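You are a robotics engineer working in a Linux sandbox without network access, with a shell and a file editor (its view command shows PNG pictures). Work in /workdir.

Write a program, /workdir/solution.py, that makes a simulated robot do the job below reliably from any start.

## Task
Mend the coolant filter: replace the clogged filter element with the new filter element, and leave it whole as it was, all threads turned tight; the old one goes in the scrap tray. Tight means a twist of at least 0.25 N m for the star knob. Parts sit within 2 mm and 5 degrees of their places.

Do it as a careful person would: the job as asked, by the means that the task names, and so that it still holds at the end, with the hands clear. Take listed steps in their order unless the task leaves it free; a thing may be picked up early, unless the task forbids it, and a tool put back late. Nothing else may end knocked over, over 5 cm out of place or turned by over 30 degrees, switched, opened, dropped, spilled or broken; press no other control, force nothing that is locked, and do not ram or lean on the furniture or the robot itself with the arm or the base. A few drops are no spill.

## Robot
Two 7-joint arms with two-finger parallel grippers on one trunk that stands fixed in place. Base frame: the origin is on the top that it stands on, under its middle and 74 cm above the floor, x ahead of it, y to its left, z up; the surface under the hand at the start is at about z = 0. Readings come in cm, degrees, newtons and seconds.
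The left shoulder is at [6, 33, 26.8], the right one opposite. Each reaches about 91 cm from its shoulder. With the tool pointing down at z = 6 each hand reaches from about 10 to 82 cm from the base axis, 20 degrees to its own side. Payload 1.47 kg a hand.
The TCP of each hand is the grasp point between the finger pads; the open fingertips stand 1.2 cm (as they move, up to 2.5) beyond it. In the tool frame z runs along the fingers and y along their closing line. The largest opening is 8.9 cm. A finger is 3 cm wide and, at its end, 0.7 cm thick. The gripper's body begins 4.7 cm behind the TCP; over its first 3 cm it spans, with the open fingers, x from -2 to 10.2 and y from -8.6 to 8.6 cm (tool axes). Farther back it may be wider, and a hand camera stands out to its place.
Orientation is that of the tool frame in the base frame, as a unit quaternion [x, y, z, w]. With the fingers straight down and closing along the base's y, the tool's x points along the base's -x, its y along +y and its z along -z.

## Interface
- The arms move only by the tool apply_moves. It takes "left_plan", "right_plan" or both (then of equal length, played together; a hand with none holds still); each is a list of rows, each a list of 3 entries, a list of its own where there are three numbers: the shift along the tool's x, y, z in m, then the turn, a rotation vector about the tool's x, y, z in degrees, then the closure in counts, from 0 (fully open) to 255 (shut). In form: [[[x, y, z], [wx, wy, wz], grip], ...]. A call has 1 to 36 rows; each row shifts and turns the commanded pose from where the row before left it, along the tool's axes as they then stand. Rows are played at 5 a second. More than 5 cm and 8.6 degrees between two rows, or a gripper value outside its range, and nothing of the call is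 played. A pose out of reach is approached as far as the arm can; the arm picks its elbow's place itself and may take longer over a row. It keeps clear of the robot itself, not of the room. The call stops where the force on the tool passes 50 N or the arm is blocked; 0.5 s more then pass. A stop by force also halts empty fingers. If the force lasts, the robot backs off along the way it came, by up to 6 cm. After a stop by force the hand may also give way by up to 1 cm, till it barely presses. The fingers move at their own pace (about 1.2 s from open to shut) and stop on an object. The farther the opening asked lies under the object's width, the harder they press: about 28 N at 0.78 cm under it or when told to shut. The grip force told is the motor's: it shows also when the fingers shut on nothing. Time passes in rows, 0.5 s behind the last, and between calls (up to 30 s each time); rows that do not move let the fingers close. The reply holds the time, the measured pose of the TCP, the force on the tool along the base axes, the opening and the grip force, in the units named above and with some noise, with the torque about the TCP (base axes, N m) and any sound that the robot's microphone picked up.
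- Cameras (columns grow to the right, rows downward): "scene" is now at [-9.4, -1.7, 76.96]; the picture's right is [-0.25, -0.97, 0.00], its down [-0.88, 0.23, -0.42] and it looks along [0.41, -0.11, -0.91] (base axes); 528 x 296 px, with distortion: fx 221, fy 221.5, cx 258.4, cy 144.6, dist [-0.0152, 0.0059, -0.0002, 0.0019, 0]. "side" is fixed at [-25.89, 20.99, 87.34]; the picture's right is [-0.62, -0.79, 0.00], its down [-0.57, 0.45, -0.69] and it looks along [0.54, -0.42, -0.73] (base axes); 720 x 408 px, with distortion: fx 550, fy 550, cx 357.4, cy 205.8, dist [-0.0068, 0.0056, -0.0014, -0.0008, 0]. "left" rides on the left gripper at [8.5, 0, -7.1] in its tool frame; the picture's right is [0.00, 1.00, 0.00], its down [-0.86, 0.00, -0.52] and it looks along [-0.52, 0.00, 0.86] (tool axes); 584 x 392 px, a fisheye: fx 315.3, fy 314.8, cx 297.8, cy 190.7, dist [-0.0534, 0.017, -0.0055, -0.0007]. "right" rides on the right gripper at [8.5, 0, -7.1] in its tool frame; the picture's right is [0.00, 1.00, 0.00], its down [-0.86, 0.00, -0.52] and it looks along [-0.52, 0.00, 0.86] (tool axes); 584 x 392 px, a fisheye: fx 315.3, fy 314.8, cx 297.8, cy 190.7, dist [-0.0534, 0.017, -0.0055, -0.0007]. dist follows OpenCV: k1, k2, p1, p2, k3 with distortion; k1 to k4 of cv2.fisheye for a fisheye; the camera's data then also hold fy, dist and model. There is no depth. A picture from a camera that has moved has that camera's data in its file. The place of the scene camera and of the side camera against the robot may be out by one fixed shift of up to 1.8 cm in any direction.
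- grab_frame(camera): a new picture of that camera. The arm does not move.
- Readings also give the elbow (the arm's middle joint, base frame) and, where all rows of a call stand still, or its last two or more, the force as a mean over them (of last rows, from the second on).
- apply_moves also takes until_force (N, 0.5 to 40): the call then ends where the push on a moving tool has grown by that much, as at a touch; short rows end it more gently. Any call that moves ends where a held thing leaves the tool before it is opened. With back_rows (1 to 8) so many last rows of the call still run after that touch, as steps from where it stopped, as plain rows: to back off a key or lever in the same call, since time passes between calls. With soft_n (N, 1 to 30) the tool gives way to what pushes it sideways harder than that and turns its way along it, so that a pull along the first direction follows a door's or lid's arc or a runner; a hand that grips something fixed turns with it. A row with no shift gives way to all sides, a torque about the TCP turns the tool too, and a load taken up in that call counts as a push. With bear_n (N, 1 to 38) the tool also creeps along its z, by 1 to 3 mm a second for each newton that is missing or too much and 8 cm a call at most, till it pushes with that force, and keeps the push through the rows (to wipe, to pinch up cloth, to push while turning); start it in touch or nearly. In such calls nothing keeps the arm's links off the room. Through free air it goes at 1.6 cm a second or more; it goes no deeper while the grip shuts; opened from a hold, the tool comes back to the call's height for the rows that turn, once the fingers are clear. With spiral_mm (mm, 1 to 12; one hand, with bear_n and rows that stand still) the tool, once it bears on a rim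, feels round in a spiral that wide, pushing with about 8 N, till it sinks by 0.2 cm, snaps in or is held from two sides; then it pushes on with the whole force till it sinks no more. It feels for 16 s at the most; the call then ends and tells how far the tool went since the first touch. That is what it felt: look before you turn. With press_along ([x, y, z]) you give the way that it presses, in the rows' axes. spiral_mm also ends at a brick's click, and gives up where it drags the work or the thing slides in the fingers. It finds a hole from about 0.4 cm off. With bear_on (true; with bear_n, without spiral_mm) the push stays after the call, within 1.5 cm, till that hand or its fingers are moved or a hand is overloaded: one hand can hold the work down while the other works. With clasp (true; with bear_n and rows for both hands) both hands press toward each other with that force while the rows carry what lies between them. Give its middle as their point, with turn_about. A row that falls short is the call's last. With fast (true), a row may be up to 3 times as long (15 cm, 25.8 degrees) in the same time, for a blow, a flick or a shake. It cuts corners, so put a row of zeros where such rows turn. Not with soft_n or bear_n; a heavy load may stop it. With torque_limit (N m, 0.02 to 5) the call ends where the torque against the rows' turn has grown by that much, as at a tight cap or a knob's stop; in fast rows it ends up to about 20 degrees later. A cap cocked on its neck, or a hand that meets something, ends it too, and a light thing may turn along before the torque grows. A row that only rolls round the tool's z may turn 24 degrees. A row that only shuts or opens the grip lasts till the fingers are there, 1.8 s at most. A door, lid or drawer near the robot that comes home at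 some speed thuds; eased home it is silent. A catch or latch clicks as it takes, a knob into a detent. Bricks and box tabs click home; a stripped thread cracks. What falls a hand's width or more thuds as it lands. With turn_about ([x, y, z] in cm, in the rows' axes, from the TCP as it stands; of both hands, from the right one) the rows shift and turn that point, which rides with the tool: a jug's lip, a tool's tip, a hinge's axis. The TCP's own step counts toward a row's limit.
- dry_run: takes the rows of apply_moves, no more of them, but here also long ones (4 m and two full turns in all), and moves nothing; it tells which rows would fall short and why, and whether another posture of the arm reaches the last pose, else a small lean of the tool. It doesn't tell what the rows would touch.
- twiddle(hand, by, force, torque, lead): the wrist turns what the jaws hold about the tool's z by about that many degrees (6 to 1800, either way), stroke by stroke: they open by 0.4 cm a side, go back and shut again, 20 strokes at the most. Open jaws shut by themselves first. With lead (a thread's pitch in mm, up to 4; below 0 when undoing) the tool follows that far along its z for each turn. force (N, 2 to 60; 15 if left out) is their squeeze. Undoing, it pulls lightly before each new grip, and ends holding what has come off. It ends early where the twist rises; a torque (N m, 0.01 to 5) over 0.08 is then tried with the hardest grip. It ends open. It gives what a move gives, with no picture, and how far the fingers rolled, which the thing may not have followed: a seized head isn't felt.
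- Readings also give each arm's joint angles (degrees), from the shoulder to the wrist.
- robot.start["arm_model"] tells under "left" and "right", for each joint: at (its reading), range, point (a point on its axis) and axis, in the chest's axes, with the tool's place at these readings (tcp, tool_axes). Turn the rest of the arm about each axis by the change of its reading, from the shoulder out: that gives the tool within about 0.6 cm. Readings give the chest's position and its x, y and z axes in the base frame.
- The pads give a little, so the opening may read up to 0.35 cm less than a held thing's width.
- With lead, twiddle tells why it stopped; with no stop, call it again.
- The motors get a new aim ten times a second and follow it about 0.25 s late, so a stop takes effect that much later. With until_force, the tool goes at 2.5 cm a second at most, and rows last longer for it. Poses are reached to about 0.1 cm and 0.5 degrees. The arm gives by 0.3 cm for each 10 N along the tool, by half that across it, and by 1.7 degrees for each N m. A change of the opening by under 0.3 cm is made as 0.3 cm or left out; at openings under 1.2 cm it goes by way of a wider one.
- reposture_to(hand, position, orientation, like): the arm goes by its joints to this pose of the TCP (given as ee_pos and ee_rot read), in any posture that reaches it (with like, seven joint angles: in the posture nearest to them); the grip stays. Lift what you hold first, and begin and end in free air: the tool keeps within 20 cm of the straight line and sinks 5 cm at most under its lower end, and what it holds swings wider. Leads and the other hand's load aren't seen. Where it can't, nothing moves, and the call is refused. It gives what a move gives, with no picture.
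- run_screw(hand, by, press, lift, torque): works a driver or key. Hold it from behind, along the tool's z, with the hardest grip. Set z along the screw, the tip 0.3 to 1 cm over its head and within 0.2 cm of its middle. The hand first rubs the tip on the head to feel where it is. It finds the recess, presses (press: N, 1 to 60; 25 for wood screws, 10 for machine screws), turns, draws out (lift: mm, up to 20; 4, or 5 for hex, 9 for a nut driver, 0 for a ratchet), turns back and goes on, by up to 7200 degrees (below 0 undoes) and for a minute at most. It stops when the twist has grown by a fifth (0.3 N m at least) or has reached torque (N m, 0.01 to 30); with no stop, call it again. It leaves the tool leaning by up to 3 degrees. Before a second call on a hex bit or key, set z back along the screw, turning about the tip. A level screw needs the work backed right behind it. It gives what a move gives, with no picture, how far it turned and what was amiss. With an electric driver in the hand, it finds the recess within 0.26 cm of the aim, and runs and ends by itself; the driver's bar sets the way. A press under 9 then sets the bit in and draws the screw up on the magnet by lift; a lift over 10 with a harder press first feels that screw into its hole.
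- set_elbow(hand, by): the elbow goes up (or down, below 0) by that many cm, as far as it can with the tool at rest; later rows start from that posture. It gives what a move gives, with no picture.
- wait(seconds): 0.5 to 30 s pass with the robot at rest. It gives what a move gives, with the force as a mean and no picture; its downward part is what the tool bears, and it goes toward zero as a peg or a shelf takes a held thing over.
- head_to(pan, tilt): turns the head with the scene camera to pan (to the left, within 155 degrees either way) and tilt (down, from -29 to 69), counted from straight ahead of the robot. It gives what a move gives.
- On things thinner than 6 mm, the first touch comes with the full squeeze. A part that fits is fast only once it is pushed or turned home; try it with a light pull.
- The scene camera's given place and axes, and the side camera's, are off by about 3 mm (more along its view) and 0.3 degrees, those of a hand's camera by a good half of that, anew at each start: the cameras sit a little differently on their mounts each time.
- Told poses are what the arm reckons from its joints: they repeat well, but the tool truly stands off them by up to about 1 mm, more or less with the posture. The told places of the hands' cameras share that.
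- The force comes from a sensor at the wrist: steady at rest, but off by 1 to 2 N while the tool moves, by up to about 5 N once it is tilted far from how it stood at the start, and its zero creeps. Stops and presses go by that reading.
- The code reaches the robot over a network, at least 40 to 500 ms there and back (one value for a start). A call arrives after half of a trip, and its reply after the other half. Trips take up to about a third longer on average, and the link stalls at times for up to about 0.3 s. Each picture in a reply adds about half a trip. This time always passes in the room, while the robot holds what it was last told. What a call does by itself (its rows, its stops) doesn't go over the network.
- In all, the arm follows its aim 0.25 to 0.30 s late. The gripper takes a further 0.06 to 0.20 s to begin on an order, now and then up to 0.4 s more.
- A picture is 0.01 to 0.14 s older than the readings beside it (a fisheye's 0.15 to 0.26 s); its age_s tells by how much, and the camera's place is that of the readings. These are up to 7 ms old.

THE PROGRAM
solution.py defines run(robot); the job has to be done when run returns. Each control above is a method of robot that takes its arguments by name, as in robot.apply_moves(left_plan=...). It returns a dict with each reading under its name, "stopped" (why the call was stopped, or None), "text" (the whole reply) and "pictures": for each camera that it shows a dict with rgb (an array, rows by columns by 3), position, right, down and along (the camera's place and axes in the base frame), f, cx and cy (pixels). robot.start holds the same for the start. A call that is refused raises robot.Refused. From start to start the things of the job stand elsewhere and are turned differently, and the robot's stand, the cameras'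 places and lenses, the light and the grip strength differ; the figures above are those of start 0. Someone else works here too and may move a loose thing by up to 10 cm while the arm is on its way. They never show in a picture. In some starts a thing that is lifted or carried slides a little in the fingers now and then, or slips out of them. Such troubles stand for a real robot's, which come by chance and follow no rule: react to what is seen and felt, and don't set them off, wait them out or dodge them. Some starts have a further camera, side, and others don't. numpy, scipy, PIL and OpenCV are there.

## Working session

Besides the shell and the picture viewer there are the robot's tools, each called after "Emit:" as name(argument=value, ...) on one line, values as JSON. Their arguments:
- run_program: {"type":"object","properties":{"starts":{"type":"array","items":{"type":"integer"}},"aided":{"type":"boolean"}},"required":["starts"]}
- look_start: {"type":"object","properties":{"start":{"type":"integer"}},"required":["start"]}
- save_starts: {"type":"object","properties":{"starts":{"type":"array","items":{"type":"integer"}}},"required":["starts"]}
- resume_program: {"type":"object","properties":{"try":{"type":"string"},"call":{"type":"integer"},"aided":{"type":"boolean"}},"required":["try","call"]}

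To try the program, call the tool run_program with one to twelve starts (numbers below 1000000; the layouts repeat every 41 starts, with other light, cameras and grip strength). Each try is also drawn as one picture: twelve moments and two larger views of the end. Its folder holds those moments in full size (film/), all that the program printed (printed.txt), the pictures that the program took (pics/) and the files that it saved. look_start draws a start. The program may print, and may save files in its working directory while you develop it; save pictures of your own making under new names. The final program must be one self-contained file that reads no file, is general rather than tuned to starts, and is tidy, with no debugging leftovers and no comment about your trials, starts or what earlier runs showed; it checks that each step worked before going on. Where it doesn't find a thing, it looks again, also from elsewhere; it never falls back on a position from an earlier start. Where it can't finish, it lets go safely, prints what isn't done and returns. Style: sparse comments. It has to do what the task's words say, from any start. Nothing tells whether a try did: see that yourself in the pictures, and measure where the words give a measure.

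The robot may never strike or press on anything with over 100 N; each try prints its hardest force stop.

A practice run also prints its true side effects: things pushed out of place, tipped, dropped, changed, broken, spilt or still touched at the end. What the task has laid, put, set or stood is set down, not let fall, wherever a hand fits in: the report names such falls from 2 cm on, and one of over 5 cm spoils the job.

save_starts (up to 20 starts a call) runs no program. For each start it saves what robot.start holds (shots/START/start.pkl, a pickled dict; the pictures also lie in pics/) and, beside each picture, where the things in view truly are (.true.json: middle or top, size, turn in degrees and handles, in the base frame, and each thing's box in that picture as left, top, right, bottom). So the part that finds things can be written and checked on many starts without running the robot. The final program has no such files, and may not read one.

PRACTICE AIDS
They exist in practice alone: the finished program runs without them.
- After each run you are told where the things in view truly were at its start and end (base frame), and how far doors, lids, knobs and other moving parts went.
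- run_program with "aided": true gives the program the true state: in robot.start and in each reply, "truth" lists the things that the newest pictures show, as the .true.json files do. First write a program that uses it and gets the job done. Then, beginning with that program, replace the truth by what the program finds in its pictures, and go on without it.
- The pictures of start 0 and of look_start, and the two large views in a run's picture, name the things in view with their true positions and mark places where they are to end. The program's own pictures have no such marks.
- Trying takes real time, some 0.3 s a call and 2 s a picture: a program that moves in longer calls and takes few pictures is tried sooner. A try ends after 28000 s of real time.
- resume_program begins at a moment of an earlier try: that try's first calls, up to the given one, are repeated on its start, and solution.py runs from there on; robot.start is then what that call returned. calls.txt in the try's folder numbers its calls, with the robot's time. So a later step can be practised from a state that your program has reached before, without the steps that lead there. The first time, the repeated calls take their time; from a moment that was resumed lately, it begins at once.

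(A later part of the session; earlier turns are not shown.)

```bash
cd /workdir && wc -l src/*.py dev/wrap.py && cat src/d_job.py
```

```text
   48 src/a_head.py
   97 src/b1_parts.py
  374 src/b2_vision.py
  132 src/c_arm.py
  782 src/d_job.py
   84 dev/wrap.py
 1517 total

@lru_cache(maxsize=None)
def hand_points(width):
    """Points that fill the hand and the wrist, in the tool frame."""
    boxes = finger_boxes(width) + (((-3, 3), (0, 5.5), (-17, -7.7)), ((-4, 4), (0, 4), (-33, -17)),
                                   ((6.7, 10.2), (0, 1.8), (-9.5, -4.8)), ((3, 7), (0, 0), (-14, -9.5)),
                                   ((-6, -3), (0, 2.5), (-16, -9)))
    grids = [np.meshgrid(*(np.linspace(a, b, int(np.ceil((b - a) / (2.1 if box[2][0] > -10 else 4))) + 1) for a, b in box))
             for box in boxes]
    points = np.vstack([np.stack(grid, -1).reshape(-1, 3) for grid in grids])
    return np.vstack([points, points * [1, -1, 1]])


class Space:
    """Where nothing stands: a point is free if a camera has seen the bench through it or under it."""
    LEVELS = np.array([0, 3.5, 7, 11, 16, 22])
    TALLEST = 28

    def __init__(self):
        self.cells = plane_grid((25, 0), 100, 1.0, 0)
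        self.free = np.zeros((len(self.LEVELS),) + self.cells.shape[:2], bool)
        self.free[1:] = (self.cells[..., 0] < 14) & (abs(self.cells[..., 1]) < 42)      # the robot's own place
        self.room = None

    def distance(self, point):
        return np.linalg.norm((self.cells - point)[..., :2], axis=-1)

    def add_view(self, view):
        bench = cv2.erode(view.maps['bench' if view.eye[2] > 35 else 'bare'] * view.clear, np.ones((3, 3)))
        distance = self.distance(view.eye)
        for k, z in enumerate(self.LEVELS):
            self.free[k:] |= (distance < 2 * (view.eye[2] - z)) & (view.sample(bench, view.project(self.cells + z * UP)) > 0.7)
        self.room = None

    def exempt(self, middle, radius, level):
        """Leave out a thing that is known."""
        self.free[level:] |= self.distance(middle) < radius
        self.room = None

    def clearance(self):
        """For each level the distance from each cell to the nearest thing, below zero inside it."""
        if self.room is None:
            disc = cv2.getStructuringElement(cv2.MORPH_ELLIPSE, (9, 9))
            masks = [self.free[0].astype(np.uint8)]
            masks += [cv2.morphologyEx(free.astype(np.uint8), cv2.MORPH_OPEN, disc) for free in self.free[1:]]
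            self.room = np.array([cv2.distanceTransform(m, cv2.DIST_L2, 5) - cv2.distanceTransform(1 - m, cv2.DIST_L2, 5)
                                  for m in masks])
        return self.room

    def clash(self, points):
        i, j = np.clip(np.round(points - self.cells[0, 0]).astype(int), 0, len(self.cells) - 1).T[:2]
        level = np.maximum(np.searchsorted(self.LEVELS, points[:, 2] - 0.5) - 1, 0)
        depth = np.maximum(np.where(level, 1.5, 0.5) - self.clearance()[level, i, j], 0)
        weight = np.where(points[:, 2] > self.TALLEST, 0.02, np.array([0.5, 0.8, 1.5, 2, 2, 2])[level])
        return np.max(weight * depth) + 0.01 * np.sum(weight * depth)


def slant(axis):
    """Angle of an axis in the tool frame, from straight up the fingers toward the camera."""
    return np.degrees(np.arctan2(axis[0], -axis[2]))


# ---------------------------------------------------------------- the job

LEAN_RANGE = -30, 60
TWISTS = range(-135, 136, 15)
STROKE = 5 * LOBE
SNUG, TIGHT = 0.2, 0.4      # N m


class Missing(Exception):
    """A thing is nowhere to be seen."""


@dataclass
class Move:
    """A pose to work at, the pose to come to it from, and how bad a choice it is."""
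    cost: float
    pos: np.ndarray
    rot: Rotation
    hover: np.ndarray
    gap: float
    width: float = 0.0
    way: list = None

    def is_like(self, other):
        return np.linalg.norm(self.pos - other.pos) < 2 and (self.rot * other.rot.inv()).magnitude() < 0.4


@dataclass
class Load:
    part: Part
    width: float
    pose: Pose              # in the tool frame, as it is believed to be
    taken: Pose             # in the tool frame, as it was taken
    seen: Pose              # in the tool frame, as the camera then showed it
    sure: bool = True


class Job:
    def __init__(self, robot):
        self.robot = robot
        self.arms = [Arm(robot, side) for side in ('left', 'right')]
        self.arm = self.axis = self.tray = self.load = None
        self.where, self.unsure = {}, set()
        self.spoilt_spots, self.spoilt_moves = [], []
        self.space = Space()
        self.tight = False

    # ---- what stands where

    def look(self):
        side = self.arm.side
        view = View(self.robot.grab_frame(camera=side)['pictures'][side], self.arm)
        self.space.add_view(view)
        return view

    def look_past_load(self, view=None):
        view = view or self.look()
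        if self.load:
            view.hide(hull_points(self.load.part, self.load.pose, 0.3))
        return view

    def is_on_rod(self, pose):
        return apart(pose.foot, self.axis) < 1 and pose.tilt < 10

    def note(self, part, pose):
        self.where[part] = pose
        self.unsure.discard(part)
        middle = pose.at(part.height / 2)
        if self.floors(middle) == [0.0]:
            self.space.exempt(middle, part.radius + 1, 0)

    def posts(self, but=None):
        """The filter and the known parts as upright cylinders: middle, radius, top."""
        posts = [(self.axis, 0.6, ROD_TOP), (self.axis, 4.3, BLOCK_TOP)]
        for part, pose in self.where.items():
            if part is not but and not (self.load and self.load.part is part):
                for end in (part.radius, part.height - part.radius) if part.tall and pose.tilt > 30 else (part.height / 2,):
                    posts.append((pose.at(end), part.radius, hull_points(part, pose)[:, 2].max()))
        return posts

    def robot_posts(self):
        return [(np.zeros(3), 5.0, 80)] + [(arm.base, 6.0, 35) for arm in self.arms]

    def clash(self, poses, gap, but=None):
        """How badly the hand would meet things at these poses; the robot keeps clear of itself anyway."""
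        points = np.vstack([pos + rot.apply(hand_points(round(gap, 1))) for pos, rot in poses])

        def depth(middle, radius, top):
            inside = radius + 1 - np.linalg.norm((points - middle)[:, :2], axis=1)
            return max(np.minimum(inside, top + 1 - points[:, 2]).max(), 0)

        return self.space.clash(points) + 30 * max(-points[:, 2].min(), 0) \
            + sum(5 * depth(*post) ** 2 for post in self.posts(but)) + sum(0.4 * depth(*post) for post in self.robot_posts())

    def ways(self, pos, rot):
        """Routes to the pose, the clearest first."""
        arm, hang = self.arm, 2.6
        if apart(pos, arm.pos) < 1.5 and (rot * arm.rot.inv()).magnitude() < 0.1:
            return [[(pos, rot)]]
        if self.load:
            hull = hull_points(self.load.part, self.load.pose)
            askew = abs(slant(self.load.pose.axis)) > 10
            hang = max(hang, np.linalg.norm(hull, axis=1).max() if askew else hull[:, 2].max())
        heights = max(top for _, _, top in self.posts()) + 1 + hang, Space.TALLEST + hang
        ways = [arm.route(pos, rot, height, twist) for height in heights for twist in ('during', 'before', 'after')]
        costs = [self.clash(way[:-1], arm.width) + 0.4 * i for i, way in enumerate(ways)]
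        return [ways[i] for i in np.argsort(costs)]

    def travel(self, pos, rot):
        self.arm.raise_elbow()
        way = next(filter(self.arm.can_follow, self.ways(pos, rot)), None)
        if way is None:
            raise Trouble('the arm finds no way')
        self.arm.follow(way)

    def choose(self, moves, but=None, tries=40, limit=np.inf):
        """The best of the moves that the arm can make, or None."""
        self.arm.raise_elbow()
        for move in moves:
            move.cost += self.clash([(move.pos, move.rot), (move.hover, move.rot)], move.gap, but)
            move.cost += 6 * sum(move.is_like(other) for other in self.spoilt_moves)
        for _ in range(tries):
            move = min(moves, key=lambda m: m.cost, default=None)
            if move is None or move.cost >= limit:
                return None
            move.way = self.ways(move.hover, move.rot)[0]
            if self.arm.can_follow(move.way + [(move.pos, move.rot)]):
                return move
            for other in moves:
                other.cost += 0.5 * move.is_like(other)
            move.cost = np.inf
        return None

    def survey(self, centre, height, twists=(-120, 0, 120)):
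        """Views all round from above a place, or from as near it as the arm works well."""
        arm, views = self.arm, []
        reach = apart(self.axis, arm.base)
        centre = arm.base + np.clip(apart(centre, arm.base), min(reach, 38), max(reach, 56)) * toward(arm.bearing(centre))
        places = [at_height(centre + share * (self.axis - centre), height) for share in (0, 0.4, 1)]
        for twist in sorted(twists, key=lambda t: t * -np.sign(arm.twist + 0.01)):
            moves = [Move(apart(p, centre) / 4, p, attitude(arm.bearing(p) + twist), p, arm.width) for p in places]
            move = self.choose(moves)
            if move:
                arm.follow(move.way)
                views.append(self.look_past_load())
        return views

    def lookouts(self, first):
        ring = [self.axis + 18 * toward(self.arm.bearing(self.axis) + a) for a in (90, -90, 0, 180)]
        return [first] + [p for p in [self.axis] + ring if apart(p, first) > 8]

    # ---- finding the filter

    def choose_arm(self, place):
        arm, idle = self.arms if apart(place, self.arms[0].base) < 64 else self.arms[::-1]
        if arm is not self.arm:
            idle.reposture(idle.base + 40 * toward(-135 if idle.side == 'right' else 0) + 40 * UP, 0)
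            arm.reposture(at_height(place, 36), 120 * np.sign(arm.twist + 0.01))
            self.arm = arm

    def filter_guesses(self):
        arms = {arm.side: arm for arm in self.arms}
        views = [View(picture, arms.get(name)) for name, picture in self.robot.start['pictures'].items()]
        left, right = self.arms
        gaze = 30 * toward(self.robot.start['head pan, tilt'][0])
        stations = [arm.base + 42 * toward(a) for arm, a in ((left, left.bearing(gaze)), (left, -20), (right, -20))]
        for station in [None] + stations:
            if station is not None:
                self.axis = station
                self.choose_arm(station)
                views = self.survey(station, 38)
            found = search(FILTER, views, np.array([30.0, 0, 0]), 75, floor=FILTER.seat, count=8)
            yield from (pose for score, pose in found[:2] if score > 0.3)

    def find_filter(self):
        """Find the rod, and with the same views the error of the hand's camera."""
        for guess in self.filter_guesses():
            if not any(22 < apart(guess.foot, arm.base) < 66 for arm in self.arms):
                continue
            self.axis = at_height(guess.foot, 0)
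            self.choose_arm(self.axis)
            views = self.survey(self.axis, 34)
            found = search(FILTER, views, self.axis, 10, floor=FILTER.seat)
            if not found or found[0][0] < 0.45:
                continue
            pose = found[0][1]
            self.axis = at_height(pose.foot, 0)
            self.space.exempt(self.axis, 8.5, 1)
            close = views + self.survey(self.axis, 22)
            for reaches in ((10, 8, 6, 4), (3, 3, 2, 2)):
                pose, quality = settle(FILTER, close, pose, (1, 1, 0.01), (0.01, 0.01), calibrate=self.arm, reaches=reaches)
            pose, quality = refine(FILTER, close, pose, (1, 1, 0.01), (0.01, 0.01, 15), self.arm, (3, 2, 2))
            if quality > 0.45:
                self.axis = at_height(pose.foot, 0)
                self.where = {p: standing(at_height(self.axis, p.seat)) for p in (OLD, RETAINER, BOWL, COLLAR, KNOB)}
                return views
            self.arm.camera_error = np.zeros(6)
        raise Missing('the filter')

    # ---- finding the loose things

    def seek_tray(self, views):
        for centre in self.lookouts(self.axis if self.tray is None else self.tray):
            self.tray = find_tray(views, self.axis, 55) if views else None
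            if self.tray is not None:
                return self.space.exempt(self.tray, 9, 1)
            views = self.survey(centre, 32)
        raise Missing('the scrap tray')

    def floors(self, place):
        """Heights of what a thing may lie on there."""
        on_tray = self.tray is not None and apart(place, self.tray) < 8
        return [0.0] + [TRAY_FLOOR] * int(on_tray or apart(place, self.axis) < 8) + [BLOCK_TOP] * int(apart(place, self.axis) < 5.5)

    def candidates(self, part, views, centre, radius):
        found = []
        for floor in {*self.floors(centre), *[BLOCK_TOP] * int(apart(centre, self.axis) < radius)} - {BLOCK_TOP * part.tall} | {0.0}:
            middle, extent = (self.axis, 5.5) if floor == BLOCK_TOP and radius > 6 else (centre, radius)
            found += [f for f in search(part, views, middle, extent, part.rests, floor, 8)
                      if floor in self.floors(f[1].at(part.height / 2))]
        others = [(pose.at(p.height / 2), p.radius) for p, pose in self.where.items()
                  if p is not part and p not in self.unsure and not self.is_on_rod(pose)]
        others += [(self.axis, 3 + part.radius if part.tall else 2.2)] + [post[:2] for post in self.robot_posts()]
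        return sorted((f for f in found if f[0] > 0.25 and
                       all(apart(f[1].at(part.height / 2), middle) > r for middle, r in others)), key=lambda f: -f[0])

    def on_rod(self, part, views):
        """The part's pose if it is on the rod, at whatever height."""
        poses = [standing(at_height(self.axis, z)) for z in np.arange(part.seat, min(part.seat + 4.5, ROD_TOP + 0.2), 0.25)]
        score, guess = max(((likeness(part, views, p), p) for p in poses), key=lambda f: f[0])
        for play, tilt in ((0.04, 0.01), (0.25, 3)):
            pose, quality = settle(part, views, guess, (play, play, 0.4), (tilt, tilt))
            if score > 0.4 and quality > 0.4:
                return standing(at_height(self.axis, pose.foot[2] if pose.foot[2] > part.seat + 0.35 else part.seat))
        return None

    @staticmethod
    def measure(part, views, guess):
        level = abs(guess.tilt - 90) > 80
        doubts = ((0.5, 0.5, 0.02), (0.01, 0.01)) if level else ((0.25, 0.25, 0.25), (5, 5))
        pose, quality = settle(part, views, guess, *doubts)
        score = likeness(part, views, pose)
        return (score + 0.5 * quality if score > 0.4 and quality > 0.35 else 0), pose

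    def inspect(self, part, place, far_views):
        """Look at a place closely from up to three sides; the part's pose if it is there."""
        views, yaws = [], []
        for _ in range(3):
            moves = []
            for twist in TWISTS[::2]:
                yaw = self.arm.bearing(place) + twist
< truncated lines 322-471 >
...art.height / 2), 0.5 * part.radius + 1.2, 56)
            pivot = guess.at(part.hold)
            slid = []
            for turn in Rotation.from_euler('y', [[-24], [-16], [-8], [0], [8], [16], [24]], degrees=True):
                slid += [view.tool * Pose(pivot + turn.apply(guess.foot - pivot) + [x, 0, z], turn * guess.rot)
                         for x in (-0.6, -0.3, 0, 0.3, 0.6) for z in (-0.3, 0, 0.3, 0.6, 0.9, 1.3)]
            for start in sorted(slid, key=lambda p: -patch.score(p)[0])[:4]:
                other, other_quality = settle(part, [view], start, *doubts)
                if other_quality > quality + 0.08:
                    pose, quality = other, other_quality
        return view.tool.inv() * pose, quality

    def holding(self):
        return self.load is not None and self.arm.width > 0.6

    def check_load(self):
        """Allow for a slide in the fingers; gives the view of what lies beyond the load."""
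        load = self.load
        if not self.holding():
            raise Trouble(f'the {load.part.name} slipped out')
        view = self.look()
        seen, quality = self.in_hand(load.part, view, load.seen)
        middle = load.part.height / 2
        shift = (seen.at(middle) - load.seen.at(middle)) * [1, 0, 1]
        sight = unit(seen.at(middle) - (view.tool.inv() * standing(view.eye)).foot)
        turn = wrap(slant(seen.axis) - slant(load.seen.axis))
        load.sure = quality > 0.3 and abs(self.arm.width - load.width) < 0.3
        load.pose = load.taken
        if load.sure and (np.linalg.norm(shift - 0.7 * (shift @ sight) * sight) > 0.22 or abs(turn) > 4):
            rot = Rotation.from_euler('y', -turn * (abs(turn) > 2), degrees=True) * load.taken.rot
            load.pose = Pose(load.taken.at(middle) + shift - rot.apply(middle * UP), rot)
        return self.look_past_load(view)

    def lift(self):
        arm, part = self.arm, self.load.part
        pose = Pose(arm.pos, arm.rot) * self.load.pose
        if self.is_on_rod(pose):
            arm.follow([(arm.pos + max(ROD_TOP + 1 - pose.foot[2], 0.5) * UP, arm.rot)], step=1.5)
        else:
            arm.follow([(arm.pos - 4 * arm.rot.apply(UP), arm.rot)], step=2.0)

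    def release(self, gap):
        arm = self.arm
        arm.grip(gap)
        self.load = None
        goal = arm.pos - 5.5 * arm.rot.apply(UP)
        if apart(arm.pos, self.axis) < 2:
            goal[2] = max(goal[2], ROD_TOP + 4)
        arm.follow([(goal, arm.rot)], step=2.5)

    def take(self, part):
        self.grasp(part)
        if part is KNOB and self.is_on_rod(self.where[part]):
            self.unscrew()
        self.lift()

    # ---- setting down

    def free_spots(self, part):
        cells, distance = self.space.cells, self.space.distance
        room, wide_room = self.space.clearance()[[0, 3]]
        extra = [(spot, 2, 0) for spot in self.spoilt_spots] + [(self.tray, 8, 0)]
        for middle, radius, top in self.posts(part) + self.robot_posts() + extra:
            room = np.minimum(room, distance(middle) - radius - 3 * (top > 7))
        reach = distance(self.arm.base)
        cost = 0.3 * distance(self.axis) + 2 * np.maximum(7 - room, 0) + 0.5 * np.maximum(14 - wide_room, 0) \
            + np.maximum(12 - cells[..., 0], 0) + 2 * np.maximum(reach - 56, 0) \
            + 1.2 * np.maximum(min(apart(self.axis, self.arm.base) + 4, 36) - reach, 0)
        if part.tall and part is not NEW:
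            cost += 0.8 * np.maximum(20 - distance(self.where[NEW].foot), 0)
        cost[room < part.radius + 2] = np.inf
        for _ in range(6):
            best = np.unravel_index(cost.argmin(), cost.shape)
            if np.isfinite(cost[best]):
                yield cost[best], cells[best]
                cost[distance(cells[best]) < 6] = np.inf

    def landings(self, places, leeway=(0,)):
        """Moves that set the load on one of the places, as nearly upright as the wrist allows."""
        part, held = self.load.part, self.load.pose
        askew = slant(held.axis)
        left_over = abs(askew - np.clip(askew, *LEAN_RANGE))
        rest = min([r for r in part.rests if r > left_over - 12] + [180])
        lean = np.clip(askew - np.sign(askew) * rest, *LEAN_RANGE)
        for cost, place in places:
            for twist in TWISTS:
                for extra in leeway:
                    rot = attitude(self.arm.bearing(place) + twist, lean + extra)
                    lowest = min(rot.apply(hull_points(part, held))[:, 2].min(),
                                 rot.apply(hand_points(round(self.arm.width, 1)))[:, 2].min())
                    pos = place - at_height(rot.apply(held.at(part.height / 2)), lowest)
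                    yield Move(cost + abs(twist) / 100 + abs(extra) / 3, pos, rot, pos + 7 * UP, self.load.width + 2)

    def lower_onto(self, colour, places, leeway=(0,)):
        """Set the load down on one of the places; False if that is not free and of this colour."""
        arm, part = self.arm, self.load.part
        move = self.choose(list(self.landings(places, leeway)), limit=200)
        if move is None:
            raise Trouble(f'no place for the {part.name} is in reach')
        place = min((p for _, p in places), key=lambda p: apart(p, move.pos + move.rot.apply(self.load.pose.at(part.height / 2))))
        arm.follow(move.way)
        planned = self.load.pose
        view = self.check_load()
        disc = plane_grid(place, part.radius + 1.5, 0.4, place[2])
        fit, clear = (m[np.linalg.norm(disc - place, axis=-1) < part.radius + 1.5] for m in view.plan_view([colour], disc))
        if clear.sum() > 8 and (fit > 0.4).sum() < 0.88 * (clear > 0.4).sum():
            self.spoilt_spots.append(place)
            return False
        if self.load.pose is not planned:
            move = min(self.landings([(0, place)], leeway), key=lambda m: (m.rot * move.rot.inv()).magnitude())
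        arm.follow([(move.pos + (1.2 if self.load.sure else 3) * UP, move.rot)], step=2.5)
        if not arm.feel(move.pos - 1.2 * UP, move.rot, 4) and not arm.feel(move.pos - 2.5 * UP, move.rot, 4):
            raise Trouble(f'the {part.name} did not touch down')
        if not self.holding():
            raise Trouble(f'the {part.name} slipped out')
        pose = Pose(arm.pos, arm.rot) * self.load.pose
        rest = min(part.rests, key=lambda r: abs(r - pose.tilt))
        self.where[part] = resting(part, at_height(pose.at(part.height / 2), place[2]), rest, heading(pose.axis))
        turned_up = abs(slant(self.load.pose.axis)) > 35 and rest == 0 and part is BOWL
        self.release(min(max(part.gap, self.load.width + 1.6), MAX_OPEN))
        if self.confirm(part) and turned_up:
            self.unsure.add(part)
        return True

    def set_down(self):
        for _ in range(4):
            if self.lower_onto('bench', list(self.free_spots(self.load.part))):
                return
        raise Trouble('there is no free place on the bench')

    def scrap(self):
        for _ in range(3):
            places = [(0, self.tray)] + [(2, self.tray + 2.2 * toward(a)) for a in range(0, 360, 60)]
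            places = [(cost + max(22 - apart(p, self.arm.base), 0), p) for cost, p in places]
            if self.lower_onto('red', places, leeway=(0, -15, 15, -30)):
                return
            self.seek_tray(self.survey(self.tray, 30))
        raise Trouble('the tray is not where it seemed to be')

    # ---- the rod and its thread

    def fit(self):
        arm, part = self.arm, self.load.part
        if abs(slant(self.load.pose.axis)) > 8:
            return self.set_down()
        yaw = arm.bearing(self.axis) + (3 * LOBE if part is KNOB else 0)
        hole = part.height if part is BOWL else 0

        def above(foot_height):
            rot = attitude(yaw, slant(self.load.pose.axis))
            return at_height(self.axis, foot_height + hole) - rot.apply(self.load.pose.at(hole)), rot

        self.travel(*above(ROD_TOP + 1.2))
        arm.raise_elbow()
        self.check_load()
        off = self.load.pose.at(part.hold) - self.load.taken.at(part.hold)
        if not self.load.sure or abs(slant(self.load.pose.axis)) > 6 or abs(off[0]) > 0.5 or off[2] > part.height / 4 + 0.15:
            return self.set_down()
        arm.trim(*above(ROD_TOP + 0.5))
        pos, rot = above(part.seat)
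        arm.feel(pos - 0.6 * UP, rot, 6)
        if part is KNOB:
            self.screw_on()
        else:
            for _ in range(3):
                if arm.pos[2] - pos[2] < 0.3 or not self.holding():
                    break
                arm.play(arm.still(10), bear_n=8, spiral_mm=4)
                arm.feel(at_height(arm.pos, pos[2] - 0.6), arm.rot, 6)
            if not self.holding() or arm.pos[2] - pos[2] + part.seat > ROD_TOP - 0.4:
                raise Trouble(f'the {part.name} did not go onto the rod')
        self.where[part] = standing(at_height(self.axis, part.seat))
        self.release(part.gap)
        self.confirm(part)

    def is_loose(self):
        """Pull lightly at the knob."""
        arm = self.arm
        before = arm.pos[2]
        arm.play([[[0, 0, -0.0025], [0, 0, 0], arm.closure]] + arm.still(3))
        loose = arm.pos[2] - before > 0.16
        if not loose:
            arm.play([[[0, 0, 0.0025], [0, 0, 0], arm.closure]])
        return loose

    def new_grip(self, twist):
        """Let go of the knob and take it again near this twist, a whole number of lobes on."""
        arm = self.arm
        turn = LOBE * round((arm.twist - twist) / LOBE)
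        arm.closure = counts(KNOB.gap)
        if not arm.play(arm.still(3) + arm.roll(turn, follow_thread=False) if turn else arm.still(3)):
            raise Trouble('the hand could not turn back round the knob')
        arm.grip(0)
        if abs(arm.width - KNOB.width) > 0.35:
            self.let_be(KNOB, KNOB.gap, 'it is not between the fingers')

    def unscrew(self):
        arm, load, start = self.arm, self.load, self.arm.pos[2]
        self.load = None
        for stroke in range(16):
            if stroke:
                self.new_grip(-STROKE / 2)
            arm.play(arm.roll(-STROKE) + arm.still(2))
            if self.is_loose():
                risen = standing(self.where[KNOB].foot + (arm.pos[2] - start) * UP)
                self.load = load
                return self.note_load(KNOB, risen, KNOB.gap)
        self.let_be(KNOB, KNOB.gap, 'it does not come off')

    def screw_on(self):
        arm = self.arm
        arm.play(arm.roll(6 * LOBE, follow_thread=False) + arm.still(2), bear_n=5)
        arm.play([[[0, 0, -0.001], [0, 0, 0], arm.closure]] + arm.still(2))
        if not self.holding() or self.is_loose():
            raise Trouble('the knob did not take the thread')
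        self.load = None
        self.where[KNOB] = standing(at_height(self.axis, KNOB.seat))
        self.tight = snug = False
        for _ in range(20):
            self.new_grip(STROKE / 2 * (0.3 if snug else 1))
            arm.play(arm.roll(70, step=2) if snug else arm.roll(STROKE), torque_limit=TIGHT if snug else SNUG)
            stiff = 'torque' in (arm.state['stopped'] or '')
            if snug and stiff:
                self.tight = True
                return
            snug = stiff
        self.let_be(KNOB, KNOB.gap, 'it does not get tight')

    # ---- the steps

    def is_seated(self, part):
        pose = self.where[part]
        return self.is_on_rod(pose) and pose.foot[2] == part.seat and (part is not KNOB or self.tight)

    def is_aside(self, part):
        return apart(self.where[part].at(part.height / 2), self.axis) > 7

    def is_scrapped(self, part):
        return apart(self.where[part].at(part.height / 2), self.tray) < 5.5

    def recover(self):
        """After a mishap: note a lost load, or set down what is still held."""
        load = self.load
        if load and self.holding():
            self.lift()
            self.set_down()
        elif load:
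            self.where[load.part] = standing(at_height(self.arm.pos, 0))
            self.unsure.add(load.part)
            self.load = None

    def step(self, part, put, done):
        for attempt in range(9):
            try:
                if attempt % 3 == 2:
                    self.arm.reposture(at_height(self.axis, 38), 0)
                self.recover()
                if part in self.unsure or part not in self.where:
                    self.seek(part)
                    if done == self.is_scrapped:
                        self.seek_tray(self.survey(self.tray, 30))
                if done(part):
                    return
                self.take(part)
                put()
            except (Trouble, self.robot.Refused) as trouble:
                print(f'Trying again: {trouble}')
        raise Trouble(f'the {part.name} could not be brought to its place')

    def steps(self):
        yield 'find the filter, the tray and the new element', self.look_round
        for part in (KNOB, COLLAR, BOWL, RETAINER):
            yield f'take off the {part.name}', partial(self.step, part, self.set_down, self.is_aside)
        yield 'put the clogged element in the tray', partial(self.step, OLD, self.scrap, self.is_scrapped)
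        for part in (NEW, RETAINER, BOWL, COLLAR, KNOB):
            yield f'fit the {part.name}', partial(self.step, part, self.fit, self.is_seated)
        yield 'check that the clogged element is in the tray', self.check_tray

    def look_round(self):
        views = self.find_filter()
        self.seek_tray(views)
        found = [f for f in search(NEW, views, self.axis, 45) if f[0] > 0.4 and apart(f[1].foot, self.axis) > 4]
        if found:
            self.note(NEW, found[0][1])
        else:
            self.seek(NEW)

    def check_tray(self):
        views = self.survey(self.tray, 26, twists=(0,))
        found = search(OLD, views, self.where[OLD].at(OLD.height / 2), 1.5, OLD.rests, TRAY_FLOOR)
        tray = find_tray(views, self.tray, 12) if views else None
        if not found or found[0][0] < 0.35 or tray is None or apart(tray, self.tray) > 3:
            self.unsure.add(OLD)
            self.step(OLD, self.scrap, self.is_scrapped)

    def withdraw(self):
        if self.arm is None:
            return
        for _ in range(2):
            try:
                self.recover()
            except (Trouble, self.robot.Refused):
                pass
        if not self.holding():
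            self.arm.grip(MAX_OPEN)
        self.arm.play(self.arm.rows([(at_height(self.arm.pos, max(self.arm.pos[2], 30)), self.arm.rot)]))


def run(robot):
    job = Job(robot)
    steps = list(job.steps())
    try:
        while steps:
            steps[0][1]()
            steps.pop(0)
        print('The filter has its new element, and the knob is tight.')
    except (Trouble, Missing, robot.Refused) as problem:
        print(f'Stopped: {"cannot find " * isinstance(problem, Missing)}{problem}')
        print('Not done: ' + '; '.join(name for name, _ in steps))
    job.withdraw()
```

```bash
cd /workdir && sed -n 318,475p src/d_job.py
```

```text
                        moves.append(Move(cost, pos, attitude(yaw), pos, self.arm.width))
            move = self.choose(moves, tries=6, limit=3.5)
            if move is None:
                break
            self.arm.follow(move.way)
            views.append(self.look())
            yaws.append(heading(move.rot.apply([1, 0, 0])))
        views += far_views * (len(views) < 2)
        fits = [self.measure(part, views, pose) for _, pose in self.candidates(part, views, place, 4)[:5]]
        score, pose = max(fits, key=lambda f: f[0], default=(0, None))
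        return pose if score else None

    def seek(self, part):
        """Look for a part, first where it was last, then all over the bench."""
        self.arm.grip(MAX_OPEN)
        last = self.where[part].at(part.height / 2) if part in self.where else self.axis
        tried = []
        for centre in self.lookouts(last):
            views = self.survey(centre, 30)
            pose = self.on_rod(part, views) if views and apart(centre, self.axis) < 12 else None
            found = [(score, guess.at(part.height / 2)) for score, guess in self.candidates(part, views, centre, 45)]
            places = []
            for _, place in sorted(found, key=lambda f: apart(f[1], last) / 150 - f[0]):
                if all(apart(place, other) > 3 for other in tried + places):
                    places.append(place)
            for place in places[:2]:
                if pose is None:
                    tried.append(place)
                    pose = self.inspect(part, place, views)
            if pose:
                return self.note(part, pose)
        raise Missing(f'the {part.name}')

    def confirm(self, part):
        """Measure the part from where the hand is; False if it is not as and about where it should be."""
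        views, known = [self.look()], self.where[part]
        if self.is_on_rod(known):
            pose = self.on_rod(part, views)
        else:
            if abs(known.tilt - 90) > 80:
                floor = known.foot[2] - part.sag(known.tilt)
                found = search(part, views, known.foot, 3, (180 * round(known.tilt / 180),), floor)
                known = found[0][1] if found else known
            score, pose = self.measure(part, views, known)
            pose = pose if score else None
        if pose is None:
            self.unsure.add(part)
        else:
            self.note(part, pose)
        return pose is not None

    # ---- taking hold

    def grasps(self, part, pose):
        bearing, tilt = self.arm.bearing(pose.foot), pose.tilt
        if self.is_on_rod(pose):
            twists, leans = [-STROKE / 2 if part is KNOB else 0], [0]
        elif abs(tilt - 90) > 80:
            twists, leans = TWISTS, [0, 15, -15, 30, -30, 45, 60]
        else:
            twists = [t for t in wrap(heading(pose.axis) - bearing + np.array([0, 180])) if abs(t) < 165]
            leans = [-32, -20, 0, 15, 30, 45, 60] + [lean for lean in (tilt, -tilt) if -33 < lean < 60]
        floor = pose.foot[2] - part.sag(tilt)
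        for twist in twists:
            for lean in leans:
                rot = attitude(bearing + twist, lean)
                side, fingers = rot.apply([1, 0, 0]), rot.apply(UP)
                askew = slant(rot.inv().apply(pose.axis))
                if abs(askew) < 3:
                    pos, gap, width = pose.at(part.hold + PAD), part.gap, part.width
                else:
                    point = pose.at(part.height / 2)
                    if part.tall and abs(tilt - 90) > 80:
                        point = at_height(point, floor + part.hold)
                    pos, width = point - fingers, 2 * part.radius - 0.05
                    gap = max(part.gap, width + 1.6)
                short = floor + 0.1 - (pos[2] + finger_reach(width) * fingers[2] - 1.5 * abs(side[2]))
                if short > 0 and abs(askew) >= 3 and lean:
                    slide = min(1.0, short / abs(side[2]))
                    pos, short = pos + slide * np.sign(lean) * side, short - slide * abs(side[2])
                pos = pos + max(short, 0) * fingers / fingers[2]
                cost = abs(twist) / 100 + abs(lean) / 30 + 3 * (abs(askew) >= 3) + abs(askew) / 15 \
                    + abs(askew - np.clip(askew, *LEAN_RANGE)) / 3
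                hover = pos - 5.5 * fingers
                hover[2] = max(hover[2], (ROD_TOP + 4) * self.is_on_rod(pose))
                yield Move(cost, pos, rot, hover, gap, width)

    def grasp(self, part):
        arm = self.arm
        for _ in range(4):
            if part in self.unsure or part not in self.where:
                self.seek(part)
            planned = self.where[part]
            move = self.choose(list(self.grasps(part, planned)), part, limit=100)
            if move is None:
                self.unsure.add(part)
                raise Trouble(f'the {part.name} is out of reach')
            arm.grip(move.gap)
            arm.follow(move.way)
            if self.confirm(part):
                shift = self.where[part].at(part.height / 2) - planned.at(part.height / 2)
                if np.linalg.norm(shift) < 0.8:
                    break
        else:
            raise Trouble(f'the {part.name} is not where it seemed to be')

        pos, fingers = move.pos + shift, move.rot.apply(UP)
        if self.is_on_rod(planned):
            arm.raise_elbow()
        arm.follow([(move.hover + shift, move.rot)])
        touched = arm.feel(pos, move.rot, 5.5)
        if touched and np.linalg.norm(arm.pos - pos) > 0.4:
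            self.spoilt_moves.append(move)
            self.let_be(part, move.gap, 'the fingers met something')
        if touched:
            pos = pos + ((arm.pos - pos) @ fingers - 0.25) * fingers
        arm.trim(pos, move.rot)
        arm.grip(0)
        if abs(arm.width - move.width) > 0.35:
            self.let_be(part, move.gap, 'the fingers did not close on it')
        self.note_load(part, self.where[part], move.gap)

    def let_be(self, part, gap, why):
        self.release(gap)
        self.confirm(part)
        raise Trouble(f'{part.name}: {why}')

    def note_load(self, part, pose, gap):
        taken = Pose(self.arm.pos, self.arm.rot).inv() * pose
        along = slant(taken.axis)
        rot = Rotation.from_euler('y', 180 - along, degrees=True)
        taken = Pose(taken.at(part.height / 2) * [1, 0, 1] - rot.apply(part.height / 2 * UP), rot)
        seen, quality = self.in_hand(part, self.look(), taken)
        if quality > 0.4 and np.linalg.norm(seen.at(part.height / 2) - taken.at(part.height / 2)) > 0.7:
            self.let_be(part, gap, 'it sits badly in the fingers')
        if part is KNOB:
            taken.foot[1] = np.clip(seen.at(part.hold)[1], -0.12, 0.12)
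        self.load = Load(part, self.arm.width, taken, taken, seen if quality > 0.3 else taken)

    @staticmethod
    def in_hand(part, view, guess):
        """The held part's pose in the tool frame, and how well it fits."""
        doubts = (0.3, 0.1, 0.3), (0.7, 5)
        pose, quality = settle(part, [view], view.tool * guess, *doubts)
        if quality < 0.55:
            patch = Patch(view, part, (view.tool * guess).at(part.height / 2), 0.5 * part.radius + 1.2, 56)
            pivot = guess.at(part.hold)
            slid = []
            for turn in Rotation.from_euler('y', [[-24], [-16], [-8], [0], [8], [16], [24]], degrees=True):
                slid += [view.tool * Pose(pivot + turn.apply(guess.foot - pivot) + [x, 0, z], turn * guess.rot)
                         for x in (-0.6, -0.3, 0, 0.3, 0.6) for z in (-0.3, 0, 0.3, 0.6, 0.9, 1.3)]
            for start in sorted(slid, key=lambda p: -patch.score(p)[0])[:4]:
                other, other_quality = settle(part, [view], start, *doubts)
                if other_quality > quality + 0.08:
                    pose, quality = other, other_quality
        return view.tool.inv() * pose, quality

    def holding(self):
```

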